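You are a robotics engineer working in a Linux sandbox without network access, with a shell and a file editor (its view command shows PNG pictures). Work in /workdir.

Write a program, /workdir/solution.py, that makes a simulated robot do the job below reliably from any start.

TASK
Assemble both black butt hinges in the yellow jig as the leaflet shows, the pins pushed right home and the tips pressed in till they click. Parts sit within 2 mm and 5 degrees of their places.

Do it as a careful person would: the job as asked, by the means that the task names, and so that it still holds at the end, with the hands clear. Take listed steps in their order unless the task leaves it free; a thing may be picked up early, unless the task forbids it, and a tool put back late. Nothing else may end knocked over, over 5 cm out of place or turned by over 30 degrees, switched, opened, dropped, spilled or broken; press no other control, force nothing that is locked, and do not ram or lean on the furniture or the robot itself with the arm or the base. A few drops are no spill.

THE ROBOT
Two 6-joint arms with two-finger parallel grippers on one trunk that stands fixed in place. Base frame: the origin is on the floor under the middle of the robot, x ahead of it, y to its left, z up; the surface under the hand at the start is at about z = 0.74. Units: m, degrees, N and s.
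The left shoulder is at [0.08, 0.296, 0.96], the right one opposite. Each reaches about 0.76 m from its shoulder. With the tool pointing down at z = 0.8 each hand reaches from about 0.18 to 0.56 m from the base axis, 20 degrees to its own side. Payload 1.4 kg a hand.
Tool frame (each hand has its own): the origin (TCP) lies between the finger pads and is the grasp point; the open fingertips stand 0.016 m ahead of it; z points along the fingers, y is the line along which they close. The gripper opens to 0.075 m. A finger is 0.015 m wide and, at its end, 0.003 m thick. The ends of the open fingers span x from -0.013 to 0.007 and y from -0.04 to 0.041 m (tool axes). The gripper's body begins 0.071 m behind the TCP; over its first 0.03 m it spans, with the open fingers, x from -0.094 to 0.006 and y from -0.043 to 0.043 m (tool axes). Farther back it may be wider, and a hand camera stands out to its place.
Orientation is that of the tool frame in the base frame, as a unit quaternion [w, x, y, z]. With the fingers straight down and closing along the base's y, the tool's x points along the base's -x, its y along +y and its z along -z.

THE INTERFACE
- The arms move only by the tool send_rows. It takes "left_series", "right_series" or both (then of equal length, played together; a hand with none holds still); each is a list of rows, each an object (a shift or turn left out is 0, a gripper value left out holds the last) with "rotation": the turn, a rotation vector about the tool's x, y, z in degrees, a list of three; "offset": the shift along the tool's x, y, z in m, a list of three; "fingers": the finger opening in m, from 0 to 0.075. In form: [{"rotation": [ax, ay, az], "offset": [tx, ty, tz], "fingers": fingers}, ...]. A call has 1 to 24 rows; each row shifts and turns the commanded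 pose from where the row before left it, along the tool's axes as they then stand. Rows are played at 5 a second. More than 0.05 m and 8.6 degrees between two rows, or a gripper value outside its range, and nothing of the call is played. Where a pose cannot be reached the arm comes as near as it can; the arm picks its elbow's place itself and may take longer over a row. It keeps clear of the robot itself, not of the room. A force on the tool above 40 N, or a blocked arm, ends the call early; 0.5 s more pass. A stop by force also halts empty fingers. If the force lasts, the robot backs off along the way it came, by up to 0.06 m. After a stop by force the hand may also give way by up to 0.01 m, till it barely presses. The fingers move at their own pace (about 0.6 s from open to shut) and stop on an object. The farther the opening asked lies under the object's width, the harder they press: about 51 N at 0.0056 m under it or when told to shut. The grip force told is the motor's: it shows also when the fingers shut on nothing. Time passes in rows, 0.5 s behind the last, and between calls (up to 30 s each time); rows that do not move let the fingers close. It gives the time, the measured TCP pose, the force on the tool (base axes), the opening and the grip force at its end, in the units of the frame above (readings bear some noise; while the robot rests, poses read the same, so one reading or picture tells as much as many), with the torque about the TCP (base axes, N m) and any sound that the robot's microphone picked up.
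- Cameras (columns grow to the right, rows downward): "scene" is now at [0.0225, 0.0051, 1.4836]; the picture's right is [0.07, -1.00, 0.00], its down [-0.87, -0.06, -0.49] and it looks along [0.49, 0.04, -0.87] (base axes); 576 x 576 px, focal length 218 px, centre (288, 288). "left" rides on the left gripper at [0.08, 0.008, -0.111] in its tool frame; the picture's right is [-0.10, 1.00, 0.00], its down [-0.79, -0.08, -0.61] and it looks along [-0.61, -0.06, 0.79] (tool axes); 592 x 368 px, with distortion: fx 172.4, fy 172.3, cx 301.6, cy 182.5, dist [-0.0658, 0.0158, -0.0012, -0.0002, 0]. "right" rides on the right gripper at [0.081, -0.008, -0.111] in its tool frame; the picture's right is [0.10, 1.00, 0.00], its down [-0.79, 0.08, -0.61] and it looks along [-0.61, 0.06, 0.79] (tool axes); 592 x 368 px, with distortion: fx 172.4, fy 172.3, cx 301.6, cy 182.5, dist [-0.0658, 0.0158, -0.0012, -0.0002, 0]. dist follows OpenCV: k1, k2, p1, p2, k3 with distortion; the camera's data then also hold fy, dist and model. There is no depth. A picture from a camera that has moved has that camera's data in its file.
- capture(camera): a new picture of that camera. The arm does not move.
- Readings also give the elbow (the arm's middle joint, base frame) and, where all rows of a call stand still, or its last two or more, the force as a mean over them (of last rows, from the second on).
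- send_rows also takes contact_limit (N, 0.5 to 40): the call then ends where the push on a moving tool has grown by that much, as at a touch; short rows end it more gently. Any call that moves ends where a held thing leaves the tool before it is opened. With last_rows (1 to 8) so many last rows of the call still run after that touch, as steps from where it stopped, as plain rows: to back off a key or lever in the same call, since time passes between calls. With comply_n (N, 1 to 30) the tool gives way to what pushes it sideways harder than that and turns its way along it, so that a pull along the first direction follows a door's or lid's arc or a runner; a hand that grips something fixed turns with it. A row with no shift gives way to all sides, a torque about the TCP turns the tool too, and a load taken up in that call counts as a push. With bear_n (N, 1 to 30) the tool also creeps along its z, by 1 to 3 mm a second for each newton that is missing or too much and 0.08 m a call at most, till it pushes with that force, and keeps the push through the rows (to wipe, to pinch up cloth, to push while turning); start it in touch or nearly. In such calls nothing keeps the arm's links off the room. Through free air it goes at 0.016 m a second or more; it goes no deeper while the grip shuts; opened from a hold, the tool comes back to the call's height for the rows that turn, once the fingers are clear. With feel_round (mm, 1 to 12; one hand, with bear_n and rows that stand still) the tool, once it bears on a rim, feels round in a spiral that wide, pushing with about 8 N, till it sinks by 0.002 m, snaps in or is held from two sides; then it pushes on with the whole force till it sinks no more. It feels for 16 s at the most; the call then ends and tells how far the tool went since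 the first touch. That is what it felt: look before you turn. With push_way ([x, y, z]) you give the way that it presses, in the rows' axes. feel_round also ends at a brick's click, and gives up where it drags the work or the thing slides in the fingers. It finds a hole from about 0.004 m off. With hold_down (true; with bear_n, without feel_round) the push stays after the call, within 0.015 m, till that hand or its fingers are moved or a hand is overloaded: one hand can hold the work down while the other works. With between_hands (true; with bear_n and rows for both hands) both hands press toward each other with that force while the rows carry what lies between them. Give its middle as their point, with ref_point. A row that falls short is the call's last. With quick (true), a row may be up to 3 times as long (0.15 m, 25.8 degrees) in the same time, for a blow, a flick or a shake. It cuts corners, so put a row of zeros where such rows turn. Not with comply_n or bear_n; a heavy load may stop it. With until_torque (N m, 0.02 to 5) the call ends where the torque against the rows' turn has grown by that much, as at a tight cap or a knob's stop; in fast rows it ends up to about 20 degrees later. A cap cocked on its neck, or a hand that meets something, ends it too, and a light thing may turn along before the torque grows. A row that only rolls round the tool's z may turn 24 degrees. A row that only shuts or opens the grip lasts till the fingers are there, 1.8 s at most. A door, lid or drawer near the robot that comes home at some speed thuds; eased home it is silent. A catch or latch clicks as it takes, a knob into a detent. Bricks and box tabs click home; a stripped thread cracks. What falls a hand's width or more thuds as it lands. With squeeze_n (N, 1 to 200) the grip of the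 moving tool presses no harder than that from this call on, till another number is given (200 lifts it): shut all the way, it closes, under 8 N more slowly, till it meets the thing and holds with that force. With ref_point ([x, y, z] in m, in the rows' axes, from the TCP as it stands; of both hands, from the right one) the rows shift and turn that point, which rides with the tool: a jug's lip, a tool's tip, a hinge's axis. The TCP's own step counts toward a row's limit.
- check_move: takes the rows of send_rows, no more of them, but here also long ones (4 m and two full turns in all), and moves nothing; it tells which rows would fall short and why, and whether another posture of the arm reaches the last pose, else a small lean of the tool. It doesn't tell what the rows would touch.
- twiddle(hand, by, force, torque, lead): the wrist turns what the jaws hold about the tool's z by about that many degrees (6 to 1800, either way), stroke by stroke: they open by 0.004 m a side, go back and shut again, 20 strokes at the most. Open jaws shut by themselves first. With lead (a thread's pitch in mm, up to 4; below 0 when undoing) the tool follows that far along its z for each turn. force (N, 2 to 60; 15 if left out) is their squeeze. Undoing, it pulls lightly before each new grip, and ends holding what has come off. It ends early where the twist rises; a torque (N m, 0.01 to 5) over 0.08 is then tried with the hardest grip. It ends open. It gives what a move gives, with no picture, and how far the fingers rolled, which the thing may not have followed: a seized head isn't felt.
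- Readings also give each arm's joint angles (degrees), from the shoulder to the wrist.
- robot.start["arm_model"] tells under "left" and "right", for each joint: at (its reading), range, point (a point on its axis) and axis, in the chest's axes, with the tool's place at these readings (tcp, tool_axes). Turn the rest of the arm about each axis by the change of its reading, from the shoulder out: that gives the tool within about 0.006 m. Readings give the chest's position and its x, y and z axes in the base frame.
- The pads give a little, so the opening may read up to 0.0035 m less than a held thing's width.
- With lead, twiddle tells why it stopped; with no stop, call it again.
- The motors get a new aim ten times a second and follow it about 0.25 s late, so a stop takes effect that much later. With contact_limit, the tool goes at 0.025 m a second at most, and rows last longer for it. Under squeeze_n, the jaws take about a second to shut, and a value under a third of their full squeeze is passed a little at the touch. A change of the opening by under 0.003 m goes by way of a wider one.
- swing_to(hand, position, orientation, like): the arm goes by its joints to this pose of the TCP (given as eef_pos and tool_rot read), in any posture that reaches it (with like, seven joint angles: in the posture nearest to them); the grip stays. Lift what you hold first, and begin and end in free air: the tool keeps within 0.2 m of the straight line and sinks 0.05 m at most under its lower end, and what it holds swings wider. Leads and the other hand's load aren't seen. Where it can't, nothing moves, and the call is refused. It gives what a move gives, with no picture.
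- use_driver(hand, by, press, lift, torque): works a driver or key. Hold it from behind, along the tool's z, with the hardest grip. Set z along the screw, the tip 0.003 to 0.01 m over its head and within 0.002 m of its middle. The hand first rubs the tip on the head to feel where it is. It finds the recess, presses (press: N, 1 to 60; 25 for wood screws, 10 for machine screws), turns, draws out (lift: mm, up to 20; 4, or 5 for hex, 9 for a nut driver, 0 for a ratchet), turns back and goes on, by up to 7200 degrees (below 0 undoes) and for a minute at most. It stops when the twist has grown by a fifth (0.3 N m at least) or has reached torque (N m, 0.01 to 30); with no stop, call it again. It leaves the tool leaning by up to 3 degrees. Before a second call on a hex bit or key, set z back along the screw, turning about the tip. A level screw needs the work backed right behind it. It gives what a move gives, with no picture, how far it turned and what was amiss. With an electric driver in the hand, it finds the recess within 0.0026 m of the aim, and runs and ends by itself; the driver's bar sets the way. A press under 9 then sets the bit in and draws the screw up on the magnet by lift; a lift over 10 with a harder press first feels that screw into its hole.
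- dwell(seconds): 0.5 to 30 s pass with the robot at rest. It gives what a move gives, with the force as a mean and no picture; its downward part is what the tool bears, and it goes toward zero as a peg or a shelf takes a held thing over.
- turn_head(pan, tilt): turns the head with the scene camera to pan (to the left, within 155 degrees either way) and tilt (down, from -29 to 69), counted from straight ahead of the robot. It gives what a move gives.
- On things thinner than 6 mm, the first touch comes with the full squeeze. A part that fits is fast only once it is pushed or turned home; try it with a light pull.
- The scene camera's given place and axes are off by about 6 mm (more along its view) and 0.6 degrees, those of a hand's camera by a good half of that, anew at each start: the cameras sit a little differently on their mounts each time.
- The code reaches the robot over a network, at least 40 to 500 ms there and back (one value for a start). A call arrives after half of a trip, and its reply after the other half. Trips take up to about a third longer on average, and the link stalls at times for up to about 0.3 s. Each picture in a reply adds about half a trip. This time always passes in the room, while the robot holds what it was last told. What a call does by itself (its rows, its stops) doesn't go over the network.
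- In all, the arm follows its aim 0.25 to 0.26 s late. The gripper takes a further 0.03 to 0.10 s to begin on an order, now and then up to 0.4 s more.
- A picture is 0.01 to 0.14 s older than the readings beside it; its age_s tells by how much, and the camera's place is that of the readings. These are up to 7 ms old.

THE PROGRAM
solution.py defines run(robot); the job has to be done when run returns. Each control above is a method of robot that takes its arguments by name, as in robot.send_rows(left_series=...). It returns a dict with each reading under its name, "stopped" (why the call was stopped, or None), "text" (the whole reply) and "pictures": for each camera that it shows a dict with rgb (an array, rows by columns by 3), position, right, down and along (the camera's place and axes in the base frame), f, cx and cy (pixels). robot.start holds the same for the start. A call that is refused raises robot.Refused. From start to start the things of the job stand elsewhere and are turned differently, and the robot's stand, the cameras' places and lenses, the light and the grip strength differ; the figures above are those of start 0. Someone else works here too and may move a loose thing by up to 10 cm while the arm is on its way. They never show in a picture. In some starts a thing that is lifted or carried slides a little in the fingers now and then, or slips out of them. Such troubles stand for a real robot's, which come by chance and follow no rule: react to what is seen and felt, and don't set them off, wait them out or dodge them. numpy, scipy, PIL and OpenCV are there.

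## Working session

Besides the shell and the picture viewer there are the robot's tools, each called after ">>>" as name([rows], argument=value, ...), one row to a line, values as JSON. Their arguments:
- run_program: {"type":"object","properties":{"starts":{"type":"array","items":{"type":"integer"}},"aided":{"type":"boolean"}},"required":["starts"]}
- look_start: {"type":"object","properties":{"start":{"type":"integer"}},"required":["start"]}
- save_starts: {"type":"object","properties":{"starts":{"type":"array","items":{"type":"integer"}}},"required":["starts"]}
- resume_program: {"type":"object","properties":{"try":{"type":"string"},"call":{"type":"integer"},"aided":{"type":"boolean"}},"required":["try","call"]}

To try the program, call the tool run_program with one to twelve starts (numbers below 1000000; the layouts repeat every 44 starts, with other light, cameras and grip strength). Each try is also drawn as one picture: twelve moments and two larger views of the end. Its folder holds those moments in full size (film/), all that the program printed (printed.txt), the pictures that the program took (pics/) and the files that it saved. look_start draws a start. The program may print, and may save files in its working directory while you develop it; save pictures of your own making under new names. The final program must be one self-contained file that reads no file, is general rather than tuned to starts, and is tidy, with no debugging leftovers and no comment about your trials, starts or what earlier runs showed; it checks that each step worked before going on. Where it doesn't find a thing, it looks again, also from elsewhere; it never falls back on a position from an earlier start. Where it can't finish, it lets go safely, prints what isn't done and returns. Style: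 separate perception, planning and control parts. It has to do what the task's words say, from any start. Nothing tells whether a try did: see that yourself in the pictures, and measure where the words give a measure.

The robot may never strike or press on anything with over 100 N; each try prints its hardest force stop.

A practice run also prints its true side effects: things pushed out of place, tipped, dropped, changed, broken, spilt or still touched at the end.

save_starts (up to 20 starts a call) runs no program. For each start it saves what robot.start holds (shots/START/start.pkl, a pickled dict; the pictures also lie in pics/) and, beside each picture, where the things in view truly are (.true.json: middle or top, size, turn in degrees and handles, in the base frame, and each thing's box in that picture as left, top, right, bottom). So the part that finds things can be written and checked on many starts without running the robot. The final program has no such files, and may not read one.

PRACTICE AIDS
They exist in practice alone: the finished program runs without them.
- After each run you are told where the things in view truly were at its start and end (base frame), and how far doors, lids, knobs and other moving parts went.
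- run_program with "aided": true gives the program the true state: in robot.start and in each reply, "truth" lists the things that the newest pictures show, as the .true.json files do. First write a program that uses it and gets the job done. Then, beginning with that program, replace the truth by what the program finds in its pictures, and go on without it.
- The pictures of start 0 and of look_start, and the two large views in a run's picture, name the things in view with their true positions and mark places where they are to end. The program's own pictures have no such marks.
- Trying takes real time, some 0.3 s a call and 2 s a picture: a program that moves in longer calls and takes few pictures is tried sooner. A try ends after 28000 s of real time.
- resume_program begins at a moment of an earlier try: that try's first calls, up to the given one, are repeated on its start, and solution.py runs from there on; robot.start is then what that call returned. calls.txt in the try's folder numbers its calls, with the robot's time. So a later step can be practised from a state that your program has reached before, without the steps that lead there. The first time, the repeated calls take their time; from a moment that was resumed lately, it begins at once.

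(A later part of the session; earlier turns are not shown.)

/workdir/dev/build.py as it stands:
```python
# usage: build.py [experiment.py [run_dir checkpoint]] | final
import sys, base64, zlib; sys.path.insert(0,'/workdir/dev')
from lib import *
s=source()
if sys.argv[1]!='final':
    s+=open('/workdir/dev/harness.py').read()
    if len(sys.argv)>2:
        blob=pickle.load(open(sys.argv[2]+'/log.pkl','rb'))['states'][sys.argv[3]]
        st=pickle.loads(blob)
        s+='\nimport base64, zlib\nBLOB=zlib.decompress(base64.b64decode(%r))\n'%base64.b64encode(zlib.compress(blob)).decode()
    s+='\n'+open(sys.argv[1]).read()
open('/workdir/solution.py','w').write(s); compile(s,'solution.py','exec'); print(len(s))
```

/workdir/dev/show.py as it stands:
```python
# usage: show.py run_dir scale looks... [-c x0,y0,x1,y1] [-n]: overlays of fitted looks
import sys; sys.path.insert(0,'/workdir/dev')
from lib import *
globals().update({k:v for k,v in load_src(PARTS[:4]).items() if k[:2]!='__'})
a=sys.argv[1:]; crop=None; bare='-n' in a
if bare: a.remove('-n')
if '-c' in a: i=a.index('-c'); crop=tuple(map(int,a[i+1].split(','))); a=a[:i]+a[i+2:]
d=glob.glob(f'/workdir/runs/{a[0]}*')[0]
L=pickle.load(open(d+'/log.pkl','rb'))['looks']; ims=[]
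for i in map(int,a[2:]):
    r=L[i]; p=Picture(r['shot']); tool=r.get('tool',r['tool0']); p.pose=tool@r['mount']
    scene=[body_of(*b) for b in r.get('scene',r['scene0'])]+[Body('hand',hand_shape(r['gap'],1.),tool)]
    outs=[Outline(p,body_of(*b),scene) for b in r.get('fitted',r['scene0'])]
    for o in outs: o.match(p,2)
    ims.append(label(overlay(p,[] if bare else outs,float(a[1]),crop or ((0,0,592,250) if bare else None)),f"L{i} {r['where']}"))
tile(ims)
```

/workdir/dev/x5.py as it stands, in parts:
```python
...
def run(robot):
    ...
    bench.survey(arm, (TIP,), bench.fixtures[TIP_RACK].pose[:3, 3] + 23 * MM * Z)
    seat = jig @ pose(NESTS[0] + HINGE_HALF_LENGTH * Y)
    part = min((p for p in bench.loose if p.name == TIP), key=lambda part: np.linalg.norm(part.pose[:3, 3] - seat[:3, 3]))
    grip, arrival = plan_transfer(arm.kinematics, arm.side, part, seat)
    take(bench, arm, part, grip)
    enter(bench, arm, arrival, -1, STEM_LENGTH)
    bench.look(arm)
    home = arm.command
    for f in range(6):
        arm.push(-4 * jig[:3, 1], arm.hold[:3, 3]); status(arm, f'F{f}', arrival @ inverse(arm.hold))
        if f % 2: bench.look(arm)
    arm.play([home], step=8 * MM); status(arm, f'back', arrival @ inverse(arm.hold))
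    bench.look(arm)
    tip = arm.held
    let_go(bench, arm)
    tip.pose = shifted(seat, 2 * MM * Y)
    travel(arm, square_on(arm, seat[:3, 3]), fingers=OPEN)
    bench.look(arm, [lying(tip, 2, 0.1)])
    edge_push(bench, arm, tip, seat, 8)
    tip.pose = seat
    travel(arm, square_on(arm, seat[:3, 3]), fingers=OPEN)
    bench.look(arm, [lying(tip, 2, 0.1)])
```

>>> resume_program(try="010_start0", call=62)

```text
start 0: the program ran to its end; ended at 154 s after 73 calls; force stops 0; side effects: butt pin is still touched; picture: runs/015_start0/film.png
truly, at the start (base frame, m): three-knuckle leaf middle [0.497, 0.397, 0.764], turned 8.0 degrees; two-knuckle leaf middle [0.414, 0.397, 0.764], turned 179.0 degrees; button-head pin middle [0.431, -0.302, 0.764], turned 10.0 degrees; three-knuckle leaf middle [0.497, 0.263, 0.764], turned 8.0 degrees; two-knuckle leaf middle [0.414, 0.263, 0.764], turned 179.0 degrees; button-head pin middle [0.479, -0.302, 0.764], turned 10.0 degrees; button tip middle [0.315, 0.296, 0.763], turned 90.0 degrees; button tip middle [0.315, 0.24, 0.763], turned 90.0 degrees; leaflet middle [0.72, 0.146, 0.873], turned -89.0 degrees
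truly, at the end (base frame, m): three-knuckle leaf middle [0.497, 0.397, 0.764], turned 8.0 degrees; two-knuckle leaf middle [0.414, 0.397, 0.764], turned 179.0 degrees; three-knuckle leaf middle [0.524, 0.03, 0.771], turned 25.0 degrees; two-knuckle leaf middle [0.49, 0.03, 0.77], turned 176.0 degrees; button-head pin middle [0.505, 0.018, 0.77], turned -5.0 degrees; button tip middle [0.315, 0.296, 0.763], turned 90.0 degrees; button tip middle [0.315, 0.24, 0.763], turned 90.0 degrees; leaflet middle [0.72, 0.146, 0.873], turned -89.0 degrees
8 0.3 -0.4 0.0] F [-0.9 -0.5 0.1] lead [1 0 -4 -0 0 -0] gap 0.0114 []
True
L8 c46 run r surprise[-1.2 -1.1 -0.7 -0.1 -0.1 -0.1] sup 0.62/388 0.89/7 slid[-0.0 -0.4 0.6 1.6 -0.0 0.1] injig[0.2 -56.6 0.8 1.7 -4.5 -0.1] 0.2s
L9 c53 run r surprise[-3.1 -0.7 -0.8 -0.2 -0.2 -0.0] sup 0.89/391 0.73/23 moved[-0.2 0.8 0.0 -0.0 0.0 0.0] injig[-0.2 -56.1 0.0 -0.0 0.0 0.0] 0.2s
L10 c55 edge_push r surprise[-1.3 1.7 -0.3 0.0 0.1 0.2] sup 0.65/309 0.2s
L11 c58 edge_push r surprise[-0.7 0.8 0.5 0.1 -0.2 -0.1] sup 0.65/314 0.1s
near miss [1.8 -7.5 0.3 0.1 -0.3 0.3] F [-1.3 0.1 0.1] lead [0 1 -2 -0 0 -0] gap 0.0026 []
near miss [2.9 -4.9 1.1 0.1 -0.2 0.3] F [1.4 0.1 -0.3] lead [-1 1 -2 -0 0 -0] gap 0.0026 []
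near miss [2.7 -1.3 0.5 0.1 -0.1 0.3] F [-1.4 -0.7 0.3] lead [-1 0 -2 -0 0 -0] gap 0.0026 []
near miss [2.2 -0.8 0.9 -0.2 -0.2 0.1] F [-1.8 -1.1 -0.3] lead [-0 3 -2 0 0 0] gap 0.0026 []
L12 c66 edge_push r surprise[1.0 -1.8 -0.5 -0.2 0.1 -0.3] sup 0.64/351 0.2s
F0 miss [3.0 -0.6 0.5 -0.4 -0.0 -0.3] F [0.5 -5.2 1.6] lead [0 25 7 4 -1 3] gap 0.0026 []
F1 miss [2.7 1.7 0.9 -0.2 0.0 -0.1] F [-2.1 -9.0 1.2] lead [-1 47 16 8 -2 5] gap 0.0026 []
F2 miss [2.5 3.4 1.6 0.3 -0.1 0.3] F [-0.5 -13.4 1.7] lead [-3 69 27 12 -3 7] gap 0.0027 []
L13 c70 edge_push r surprise[0.9 -5.3 -1.4 -0.6 0.2 -0.3] sup 0.64/352 0.2s
F3 miss [2.5 1.6 1.7 0.0 -0.0 0.4] F [2.9 -15.0 0.6] lead [-6 89 37 16 -4 10] gap 0.0026 []
F4 miss [2.5 3.2 1.5 0.4 0.0 0.6] F [-2.2 -21.0 2.0] lead [-11 110 51 20 -5 13] gap 0.0026 []
   !! call 73 stopped: stopped in row 6 (right hand): the arm was blocked (hand on something outside); the commanded pose is now the measured one
Traceback (most recent call last):
  File "solution.py", line 1191, in run
    body(Spy(robot))
    ~~~~^^^^^^^^^^^^
  File "solution.py", line 1284, in run
    edge_push(bench, arm, pin, seat, 7)
    ~~~~~~~~~^^^^^^^^^^^^^^^^^^^^^^^^^^
  File "solution.py", line 1259, in edge_push
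    arm.push(4 * axis, point); status(arm, f'F{f}', goal)
    ~~~~~~~~^^^^^^^^^^^^^^^^^
  File "solution.py", line 983, in push
    self.play([twisted(self.command, twist_between(before, after))], step=5 * MM)
    ~~~~~~~~~^^^^^^^^^^^^^^^^^^^^^^^^^^^^^^^^^^^^^^^^^^^^^^^^^^^^^^^^^^^^^^^^^^^^
  File "solution.py", line 950, in play
    raise Trouble(f"the {self.name} arm stopped: {self.reply['stopped']}")
<run_path>.Trouble: the right arm stopped: stopped in row 6 (right hand): the arm was blocked (hand on something outside); the commanded pose is now the measured one
```

```bash
cd /workdir; sed -i 's/edge_push(bench, arm, pin, seat, 7)/edge_push(bench, arm, pin, seat, 1)/; s/for f in range(6):/for f in range(4):/; s/edge_push(bench, arm, tip, seat, 8)/edge_push(bench, arm, tip, seat, 5)/' dev/x5.py; python3 dev/build.py dev/x5.py runs/010_start0 leaves
```

```text
152821
```

>>> resume_program(try="010_start0", call=62)

```text
start 0: the program ran to its end; ended at 235 s after 141 calls; force stops 0; side effects: none; picture: runs/016_start0/film.png
truly, at the start (base frame, m): three-knuckle leaf middle [0.497, 0.397, 0.764], turned 8.0 degrees; two-knuckle leaf middle [0.414, 0.397, 0.764], turned 179.0 degrees; button-head pin middle [0.431, -0.302, 0.764], turned 10.0 degrees; three-knuckle leaf middle [0.497, 0.263, 0.764], turned 8.0 degrees; two-knuckle leaf middle [0.414, 0.263, 0.764], turned 179.0 degrees; button-head pin middle [0.479, -0.302, 0.764], turned 10.0 degrees; button tip middle [0.315, 0.296, 0.763], turned 90.0 degrees; button tip middle [0.315, 0.24, 0.763], turned 90.0 degrees; leaflet middle [0.72, 0.146, 0.873], turned -89.0 degrees
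truly, at the end (base frame, m): button-head pin middle [0.431, -0.302, 0.764], turned 10.0 degrees; three-knuckle leaf middle [0.524, 0.03, 0.77], turned -2.0 degrees; two-knuckle leaf middle [0.49, 0.03, 0.77], turned -178.0 degrees; button-head pin middle [0.505, 0.017, 0.77], turned 6.0 degrees; button tip middle [0.504, 0.085, 0.771], turned 1.0 degrees; leaflet middle [0.72, 0.146, 0.873], turned -89.0 degrees
1.5] lead [1 -31 6 -6 -1 -3] gap 0.0114 []
   ** call 105 heard: snap
F1 miss [-1.7 -2.1 1.7 -0.7 0.2 0.0] F [-0.3 9.5 1.8] lead [0 -50 14 -10 -2 -5] gap 0.0114 ['heard: snap']
L23 c106 run l surprise[0.6 3.6 -1.1 0.3 0.1 0.2] sup 0.72/393 1.00/7 slid[0.1 0.1 -0.2 -0.0 -0.0 0.0] injig[-1.1 51.4 0.5 -0.4 0.3 0.2] 0.2s
F2 miss [-1.4 -0.8 1.0 -0.7 0.3 -0.0] F [-1.8 13.1 0.3] lead [-2 -71 23 -14 -3 -7] gap 0.0114 []
F3 miss [-1.4 -2.6 1.4 -1.0 0.5 0.1] F [-2.0 16.4 1.3] lead [-5 -92 34 -17 -4 -10] gap 0.0114 []
L24 c109 run l surprise[0.3 4.0 -1.0 0.6 0.1 0.3] sup 0.71/392 1.00/7 slid[0.0 -0.0 -0.0 0.1 0.0 0.0] injig[-1.2 51.2 0.4 -0.4 0.5 0.4] 0.3s
back miss [-1.8 4.8 -0.8 -0.0 0.4 0.5] F [-2.9 2.1 1.1] lead [1 -8 -2 -1 -0 -1] gap 0.0114 []
L25 c111 run l surprise[0.7 -3.3 1.2 -0.3 -0.3 -0.2] sup 0.71/390 1.00/7 slid[-0.0 0.0 0.1 -0.1 -0.0 0.0] injig[-1.1 51.4 0.5 -0.4 0.2 0.3] 0.2s
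L26 c118 run l surprise[2.4 4.3 -1.5 0.1 0.0 -1.1] sup 0.84/360 0.58/19 moved[3.6 -2.4 0.0 -0.0 0.0 0.0] injig[3.6 49.5 0.0 -0.0 0.0 0.0] 0.2s
L27 c120 edge_push l surprise[-0.5 -1.2 1.3 -0.2 0.1 -0.6] sup 0.73/316 0.2s
L28 c122 edge_push l surprise[-0.0 -0.5 -0.3 0.0 0.0 -0.3] sup 0.77/304 0.2s
near miss [-0.5 9.7 -0.3 -0.2 0.3 -0.0] F [-0.5 0.3 1.4] lead [-1 -1 -1 0 0 0] gap 0.0038 []
near miss [-1.4 7.8 -0.5 -0.1 0.5 0.1] F [-0.8 -0.3 0.4] lead [0 -2 -1 0 0 -0] gap 0.0038 []
near miss [-1.4 4.5 -1.0 -0.2 0.6 0.1] F [-0.7 0.4 0.1] lead [0 -1 -1 0 0 -0] gap 0.0038 []
near miss [-0.5 1.5 -1.5 -0.3 0.5 0.0] F [-1.1 0.5 -0.2] lead [-1 -1 -0 0 0 0] gap 0.0038 []
L29 c128 edge_push l surprise[0.6 1.2 0.1 -0.1 -0.1 0.1] sup 0.77/328 0.2s
F0 miss [-0.8 0.2 -1.8 -0.5 0.4 -0.0] F [1.1 3.9 1.8] lead [1 -21 7 -4 -1 -2] gap 0.0042 []
F1 miss [-1.7 -2.5 -0.8 -0.8 0.7 -0.0] F [-1.1 8.6 1.4] lead [1 -41 14 -7 -2 -4] gap 0.0042 []
F2 miss [-1.3 -4.3 -0.0 -1.0 0.4 -0.3] F [-2.1 11.2 0.3] lead [-1 -61 23 -11 -3 -7] gap 0.0042 []
L30 c132 edge_push l surprise[0.6 5.0 -1.6 0.5 0.1 0.4] sup 0.77/332 0.2s
F3 miss [-1.3 -2.4 -1.2 -0.8 0.4 -0.4] F [0.3 14.3 0.3] lead [-4 -80 32 -15 -3 -9] gap 0.0042 []
F4 miss [-1.7 -4.4 -0.6 -1.0 0.4 -0.6] F [2.0 18.1 0.2] lead [-8 -100 42 -18 -4 -11] gap 0.0042 []
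back miss [-0.7 2.3 -1.9 -0.0 0.4 -0.0] F [-2.0 0.5 0.7] lead [-0 1 -1 0 0 0] gap 0.004 []
L31 c136 edge_push l surprise[0.7 -1.2 1.1 -0.4 -0.3 0.0] sup 0.77/333 0.2s
L32 c141 run l surprise[0.3 0.3 0.1 0.1 -0.0 0.0] sup 0.82/365 0.53/16 moved[3.6 -1.0 0.0 -0.0 0.0 0.0] injig[3.6 48.9 0.0 -0.0 0.0 0.0] 0.3s
```

```bash
cd /workdir; grep -v "^   short" runs/016_start0/printed.txt | cut -c1-190 | sed -n '7,48p'; grep -B8 -A3 "heard" runs/016_start0/printed.txt | cut -c1-190 | head -14;  python3 dev/show.py 016 7 13 -c 250,40,350,130 -n; cp /tmp/a.png /tmp/b.png; grep -n "run r" runs/016_start0/printed.txt | cut -c1-20
```

```text
L6 c30 enter r surprise[0.0 -0.4 0.1 0.0 -0.1 -0.2] sup 0.63/156 0.74/9 slid[0.0 -0.0 -0.1 -0.0 0.0 -0.0] injig[0.6 -145.2 0.9 0.0 -4.2 -0.1] 0.2s
aim 0 0 True miss [-0.2 0.8 0.6 -0.4 -0.2 0.0] F [-1.2 -0.4 -0.8] lead [1 2 -1 0 0 0] gap 0.0115 []
L7 c37 run r surprise[-0.2 -0.9 0.0 -0.0 0.0 -0.1] sup 0.65/171 0.75/9 slid[-0.0 -0.0 0.1 0.2 0.0 0.1] injig[-0.6 -133.7 0.3 0.4 -3.9 0.1] 0.1s
True
L8 c49 run r surprise[-1.6 -1.1 -0.5 -0.1 -0.1 -0.3] sup 0.64/382 0.82/6 slid[0.1 -0.2 -0.2 0.3 -0.0 0.0] injig[0.2 -58.2 -0.5 0.3 -4.3 -0.3] 0.2s
L9 c56 run r surprise[-2.9 -0.7 -0.9 -0.1 -0.2 -0.1] sup 0.87/395 0.47/24 moved[0.4 -1.5 0.0 0.0 0.0 -0.0] injig[0.4 -58.4 0.0 0.0 0.0 -0.0] 0.2s
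L10 c58 edge_push r surprise[-1.2 1.3 0.8 -0.1 -0.1 0.1] sup 0.65/310 0.2s
L11 c61 edge_push r surprise[-0.5 0.3 -0.2 -0.1 -0.1 -0.2] sup 0.66/312 0.2s
near miss [0.2 -7.6 -0.6 0.2 0.3 0.2] F [-3.8 -1.2 0.7] lead [0 2 -1 -0 -0 -0] gap 0.0024 []
near miss [1.3 -4.6 1.0 0.4 0.1 0.1] F [-1.2 -0.6 0.3] lead [-1 1 -3 -0 0 -0] gap 0.0024 []
near miss [1.3 -2.3 0.4 0.4 0.1 0.1] F [-0.7 0.2 0.6] lead [-1 2 -2 -0 0 -0] gap 0.0024 []
near miss [1.4 -1.0 0.8 -0.1 0.1 -0.2] F [1.0 -1.4 0.9] lead [-1 3 -3 0 0 0] gap 0.0024 []
L12 c68 edge_push r surprise[0.8 -1.6 -0.5 -0.1 0.0 -0.2] sup 0.65/353 0.2s
F0 miss [1.8 -0.4 0.8 -0.1 0.3 -0.4] F [-0.8 -4.9 0.7] lead [-0 26 6 4 -1 3] gap 0.0024 []
back miss [1.4 -2.4 -0.7 -0.4 0.6 -0.4] F [-1.8 -1.0 0.4] lead [-0 4 -2 0 -0 0] gap 0.0024 []
L13 c71 edge_push r surprise[0.3 -0.1 0.2 0.0 -0.1 -0.1] sup 0.65/351 0.2s
L14 c77 run r surprise[-0.9 -0.0 -1.0 -0.1 0.1 0.2] sup 0.87/385 0.82/20 moved[-0.2 -1.4 0.0 -0.0 0.0 0.0] injig[-0.2 -51.3 0.0 -0.0 0.0 0.0] 0.2s
== checkpoint home at call 78 t=158.0
L15 c80 survey l surprise[-1.2 -5.2 -0.1 -0.2 -0.6 0.2] sup 0.98/148 0.1s
L16 c82 take l surprise[2.4 0.1 -0.2 0.1 -0.7 0.6] sup 0.94/122 0.95/12 moved[2.9 3.2 -0.0 0.0 0.0 1.0] 0.1s
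L17 c84 take l surprise[0.5 -0.1 -0.0 0.3 -0.3 -0.0] sup 0.93/135 0.95/12 moved[-0.0 0.6 -0.0 -0.0 -0.0 0.2] 0.1s
L18 c88 take l surprise[0.6 0.8 -0.0 -0.1 -0.1 0.2] sup 0.94/144 1.00/7 slid[0.0 -0.2 0.1 0.4 0.0 -0.0] 0.1s
L19 c90 enter l surprise[2.3 4.5 -0.2 -0.3 -0.4 -0.6] sup 0.73/324 1.00/7 slid[0.1 -0.1 -0.2 0.3 -0.0 -0.0] injig[3.3 70.2 34.4 -0.3 -1.1 -0.6] 0.2s
L20 c94 enter l surprise[0.0 0.2 -0.5 0.2 0.0 0.1] sup 0.76/343 1.00/7 slid[-0.0 -0.3 0.7 0.2 0.0 0.0] injig[-0.1 63.9 -0.6 0.5 -0.1 0.0] 0.2s
L21 c96 enter l surprise[0.0 0.6 0.3 -0.0 -0.0 -0.0] sup 0.74/355 1.00/7 slid[0.0 0.2 -0.0 -0.4 -0.0 0.0] injig[0.3 61.5 -0.5 -0.2 -0.2 0.0] 0.3s
aim 0 0 True miss [-0.3 0.5 0.4 -0.2 0.2 0.1] F [-1.0 0.6 -0.3] lead [-1 -1 -1 -0 0 -0] gap 0.0114 []
L22 c103 run l surprise[0.3 1.4 0.1 0.2 -0.0 0.1] sup 0.73/381 0.89/7 slid[-0.0 0.3 0.2 -0.9 -0.0 0.0] injig[0.1 55.7 0.7 0.2 0.3 0.6] 0.2s
F0 miss [-0.9 2.0 1.0 -0.3 0.3 0.3] F [-0.8 6.0 1.5] lead [1 -31 6 -6 -1 -3] gap 0.0114 []
   ** call 105 heard: snap
F1 miss [-1.7 -2.1 1.7 -0.7 0.2 0.0] F [-0.3 9.5 1.8] lead [0 -50 14 -10 -2 -5] gap 0.0114 ['heard: snap']
L23 c106 run l surprise[0.6 3.6 -1.1 0.3 0.1 0.2] sup 0.72/393 1.00/7 slid[0.1 0.1 -0.2 -0.0 -0.0 0.0] injig[-1.1 51.4 0.5 -0.4 0.3 0.2] 0.2s
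F2 miss [-1.4 -0.8 1.0 -0.7 0.3 -0.0] F [-1.8 13.1 0.3] lead [-2 -71 23 -14 -3 -7] gap 0.0114 []
F3 miss [-1.4 -2.6 1.4 -1.0 0.5 0.1] F [-2.0 16.4 1.3] lead [-5 -92 34 -17 -4 -10] gap 0.0114 []
L24 c109 run l surprise[0.3 4.0 -1.0 0.6 0.1 0.3] sup 0.71/392 1.00/7 slid[0.0 -0.0 -0.0 0.1 0.0 0.0] injig[-1.2 51.2 0.4 -0.4 0.5 0.4] 0.3s
back miss [-1.8 4.8 -0.8 -0.0 0.4 0.5] F [-2.9 2.1 1.1] lead [1 -8 -2 -1 -0 -1] gap 0.0114 []
L25 c111 run l surprise[0.7 -3.3 1.2 -0.3 -0.3 -0.2] sup 0.71/390 1.00/7 slid[-0.0 0.0 0.1 -0.1 -0.0 0.0] injig[-1.1 51.4 0.5 -0.4 0.2 0.3] 0.2s
L26 c118 run l surprise[2.4 4.3 -1.5 0.1 0.0 -1.1] sup 0.84/360 0.58/19 moved[3.6 -2.4 0.0 -0.0 0.0 0.0] injig[3.6 49.5 0.0 -0.0 0.0 0.0] 0.2s
L27 c120 edge_push l surprise[-0.5 -1.2 1.3 -0.2 0.1 -0.6] sup 0.73/316 0.2s
L28 c122 edge_push l surprise[-0.0 -0.5 -0.3 0.0 0.0 -0.3] sup 0.77/304 0.2s
near miss [-0.5 9.7 -0.3 -0.2 0.3 -0.0] F [-0.5 0.3 1.4] lead [-1 -1 -1 0 0 0] gap 0.0038 []
near miss [-1.4 7.8 -0.5 -0.1 0.5 0.1] F [-0.8 -0.3 0.4] lead [0 -2 -1 0 0 -0] gap 0.0038 []
near miss [-1.4 4.5 -1.0 -0.2 0.6 0.1] F [-0.7 0.4 0.1] lead [0 -1 -1 0 0 -0] gap 0.0038 []
aim 0 0 True miss [-0.3 0.5 0.4 -0.2 0.2 0.1] F [-1.0 0.6 -0.3] lead [-1 -1 -1 -0 0 -0] gap 0.0114 []
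   short 7.5 lag 1.6 miss [-0.0 0.0 0.4 -0.2 0.3 0.2] F [-1.4 0.7 1.5] lead [-1 -3 -1 0 0 -0] gap 0.0114 []
   short 5.8 lag 2.8 miss [0.3 -0.1 0.2 0.3 0.3 0.2] F [-3.8 1.8 1.5] lead [-1 -4 -1 -0 0 -0] gap 0.0114 []
   short 4.9 lag 5.0 miss [-0.3 -0.1 0.4 0.4 0.2 0.4] F [-0.5 1.6 1.2] lead [-1 -6 -1 -1 -0 -1] gap 0.0114 []
   short 4.3 lag 7.4 miss [-0.1 -0.2 0.9 0.9 0.3 0.4] F [-1.4 2.9 1.7] lead [-1 -9 -2 -1 -0 -1] gap 0.0114 []
   short 4.1 lag 10.2 miss [-0.2 -0.2 0.7 0.9 0.3 0.4] F [-1.3 3.5 1.3] lead [-1 -11 -2 -2 -0 -1] gap 0.0114 []
L22 c103 run l surprise[0.3 1.4 0.1 0.2 -0.0 0.1] sup 0.73/381 0.89/7 slid[-0.0 0.3 0.2 -0.9 -0.0 0.0] injig[0.1 55.7 0.7 0.2 0.3 0.6] 0.2s
F0 miss [-0.9 2.0 1.0 -0.3 0.3 0.3] F [-0.8 6.0 1.5] lead [1 -31 6 -6 -1 -3] gap 0.0114 []
   ** call 105 heard: snap
F1 miss [-1.7 -2.1 1.7 -0.7 0.2 0.0] F [-0.3 9.5 1.8] lead [0 -50 14 -10 -2 -5] gap 0.0114 ['heard: snap']
L23 c106 run l surprise[0.6 3.6 -1.1 0.3 0.1 0.2] sup 0.72/393 1.00/7 slid[0.1 0.1 -0.2 -0.0 -0.0 0.0] injig[-1.1 51.4 0.5 -0.4 0.3 0.2] 0.2s
F2 miss [-1.4 -0.8 1.0 -0.7 0.3 -0.0] F [-1.8 13.1 0.3] lead [-2 -71 23 -14 -3 -7] gap 0.0114 []
F3 miss [-1.4 -2.6 1.4 -1.0 0.5 0.1] F [-2.0 16.4 1.3] lead [-5 -92 34 -17 -4 -10] gap 0.0114 []
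13:L7 c37 run r surp
26:L8 c49 run r surp
27:L9 c56 run r surp
38:L14 c77 run r sur
```

```bash
cd /workdir
python3 dev/show.py 016 7 9 14 26 32 -c 250,20,355,110 -n
```

```text
(no output)
```

View /tmp/a.png

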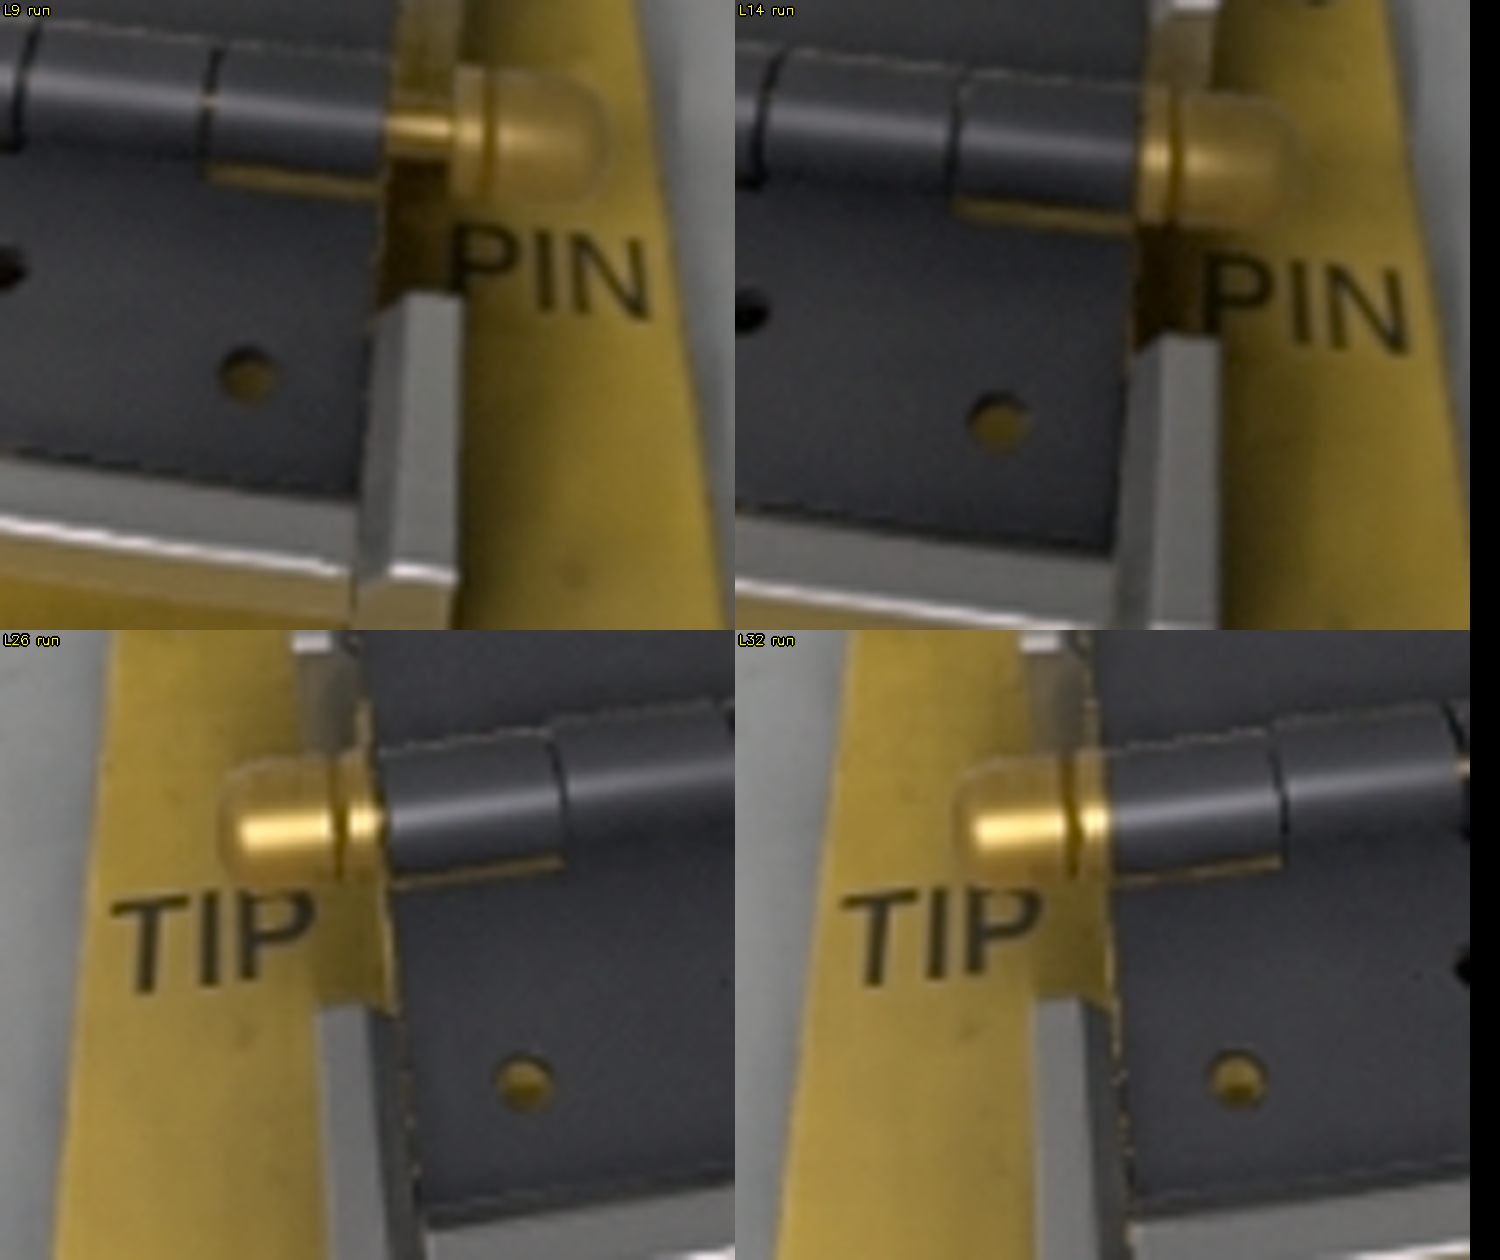

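```bash
cd /workdir; sed -n 60,140p dev/geo.py; python3 dev/show.py 010 5 7 -c 150,60,450,220
```

```text
        S=rng.multivariate_normal(mean,C,3000); idx=np.clip(((S@J.T+R)*2+.5).astype(int),0,resp.shape[1]-1)
        sc=rb[np.arange(len(J)),idx].sum(1); top=S[np.argsort(-sc)[:60]]; mean=top.mean(0); C=np.cov(top.T)*1.5
    v.pic.pose=twisted(T0,top[0])@MOUNT[v.hand]
def joint_fit(views,models,params,free,reaches=(3,2,2),lens=False,verbose=True,sig=None):
    """models: list of (name,fn,posefn(params)); views[i].use = names"""
    p0=dict(params)
    for reach in reaches:
        bodies={n:Body(n,build(fn,params),pf(params)) for n,fn,pf in models}
        corners={}
        for k in [None]+free:
            q=dict(params)
            if k: q[k]+=0.01
            corners[k]={n:[apply(pf(q),c*MM) for c,_ in fn(q)] for n,fn,pf in models}
        N=len(free)+(4 if lens else 0); H=np.zeros((N+6*len(views),)*2); b=np.zeros(len(H)); res=[]
        for i,v in enumerate(views):
            scene=[bodies[n] for n in v.use]
            v.outs=[o for o in (Outline(v.pic,bd,scene+[v.hand_body()],2.0) for bd in scene) if len(o.points)]
            for o in v.outs:
                o.match(v.pic,reach); r=o.misses(v.pic); G=o.gradient(v.pic,v.tool()[:3,3])
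                J=np.zeros((len(r),len(H))); J[:,N+6*i:N+6*i+6]=-G
                def pts(k):
                    cs=corners[k][o.body.name]; off=np.cumsum([0]+[len(c) for c in cs]); A=np.concatenate(cs)
                    return A[off[o.origin[:,0]]+o.origin[:,1]]*(1-o.share[:,None])+A[off[o.origin[:,0]]+o.origin[:,2]]*o.share[:,None]
                P0=pts(None)
                for j,k in enumerate(free): J[:,j]=np.sum((pts(k)-P0)*G[:,:3],1)/0.01
                if lens:
                    d=o.pixels(v.pic)-v.pic.centre; r2=np.sum((d/v.pic.focal)**2,1); rad=np.sum(d*o.across,1)
                    J[:,len(free):N]=np.c_[rad/v.pic.focal[0],o.across,rad*r2/100]
                s=0.25*reach; w=o.weight*o.clear/(1+(r/s)**2)/s**2
                H+=J.T@(J*w[:,None]); b+=J.T@(w*r); res.append(r[o.clear>0.5])
            H[N+6*i:N+6*i+6,N+6*i:N+6*i+6]+=np.diag(1/np.array([.01]*3+[4*DEG]*3)**2)
        for j,k in enumerate(free):
            s=(sig or {}).get(k,3.); H[j,j]+=1/s**2; b[j]+=(p0[k]-params[k])/s**2
        for j in range(len(free),N): H[j,j]+=1
        d=np.linalg.solve(H,b); sd=np.sqrt(np.diag(np.linalg.inv(H)))
        for j,k in enumerate(free): params[k]+=d[j]
        for i,v in enumerate(views):
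            v.pic.pose=twisted(v.tool(),d[N+6*i:N+6*i+6])@MOUNT[v.hand]
            if lens: dl=d[len(free):N]; v.pic.focal=v.pic.focal+dl[0]; v.pic.centre=v.pic.centre+dl[1:3]; v.pic.dist[0]+=dl[3]/100
        res=np.concatenate(res)
    if verbose:
        print('n',len(res),'med|r|',np.median(abs(res)).round(3),' '.join(f'{k}={params[k]:.2f}({sd[j]:.2f})' for j,k in enumerate(free)))
        if lens: print(views[0].pic.focal,views[0].pic.centre,views[0].pic.dist,sd[len(free):N])
def ortho(pic,x0,x1,y0,y1,z,sc=3,step=20):
    xs=np.arange(x1,x0,-1/sc); ys=np.arange(y1,y0,-1/sc)
    P=np.stack(np.broadcast_arrays(xs[:,None],ys[None],z),-1)*MM
    im=sample(pic.rgb,pic.project(P)); im=np.ascontiguousarray((255*(np.clip(im,0,255)/255.)**0.7).astype(np.uint8)[:,:,::-1])
    for x in range((x0//step+1)*step,x1,step):
        cv2.putText(im,str(x),(2,int((x1-x)*sc)+3),0,0.35,(0,255,255),1)
        for y in range((y0//step+1)*step,y1,step): cv2.circle(im,(int((y1-y)*sc),int((x1-x)*sc)),1,(255,0,255),-1)
    for y in range((y0//step+1)*step,y1,step): cv2.putText(im,str(y),(int((y1-y)*sc)-10,10),0,0.35,(0,255,255),1)
    return im
def tray(p):
    out=[(box((-p['tx'],p['tx']),(-p['ty'],p['ty']),(0,p['tz'])),WOOD)]
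    for s in (-1,1):
        out.append((stud(s*p['tbx'],-s*p['tby'],p['tbr'],(p['tz'],p['tz']+1),12),BLACK))
        for t in (-1,1): out.append((box((p['r0'],p['r1']),(s*67+t*p['ri'],s*67+t*p['ro']),(p['tz'],18)),WOOD))
    return out
def leaf(n):
    def f(p):
        r=p['kr']; w=p['w3'] if n==3 else -p['w2']; s=np.sign(w)
        out=[(box((s*p['pin_edge'],w),(-p['ll'],p['ll']),(-r,-r+p['pt'])),BLACK)]
        for c in ((-40,0,40) if n==3 else (-20,20)):
            c*=p['kp']/20
            out.append((turned([(c-p['kl'],r),(c+p['kl'],r)]),BLACK))
        return out
    return f
def head(p,s):
    r=p['hr']
    return [(turned([(0,r),(s*p['hl'],r)][:1]+[(s*(p['hl']-p['hc']),r),(s*(p['hl']-p['hc']*0.3),r-p['hc']*0.32),(s*p['hl'],r-p['hc2'])]),BRASS)]
def pin(p): return head(p,-1)+[(turned([(0,p['pr']),(p['pl']-p['ptl'],p['pr']),(p['pl'],p['ptr'])]),BRASS)]
def tip(p): return head(p,1)+[(turned([(0,p['sr']),(-p['sl']+p['stl'],p['sr']),(-p['sl'],p['str'])]),BRASS)]
def tiprack(p):
    out=[(box((-p['ax'],p['ax']),(-p['ay'],p['ay']),(0,p['az'])),WOOD)]
    for s in (-1,1):
        out.append((stud(s*p['abx'],-s*p['aby'],p['abr'],(p['az'],p['az']+1),12),BLACK))
        out.append((box((-4,4),(s*28-p['av0'],s*28+p['av1']),(p['az'],17)),WOOD))
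    return out
def pinrack(p):
    out=[(box((-p['cx'],p['cx']),(-p['cy'],p['cy']),(0,p['cz'])),WOOD)]
    for s in (-1,1):
```

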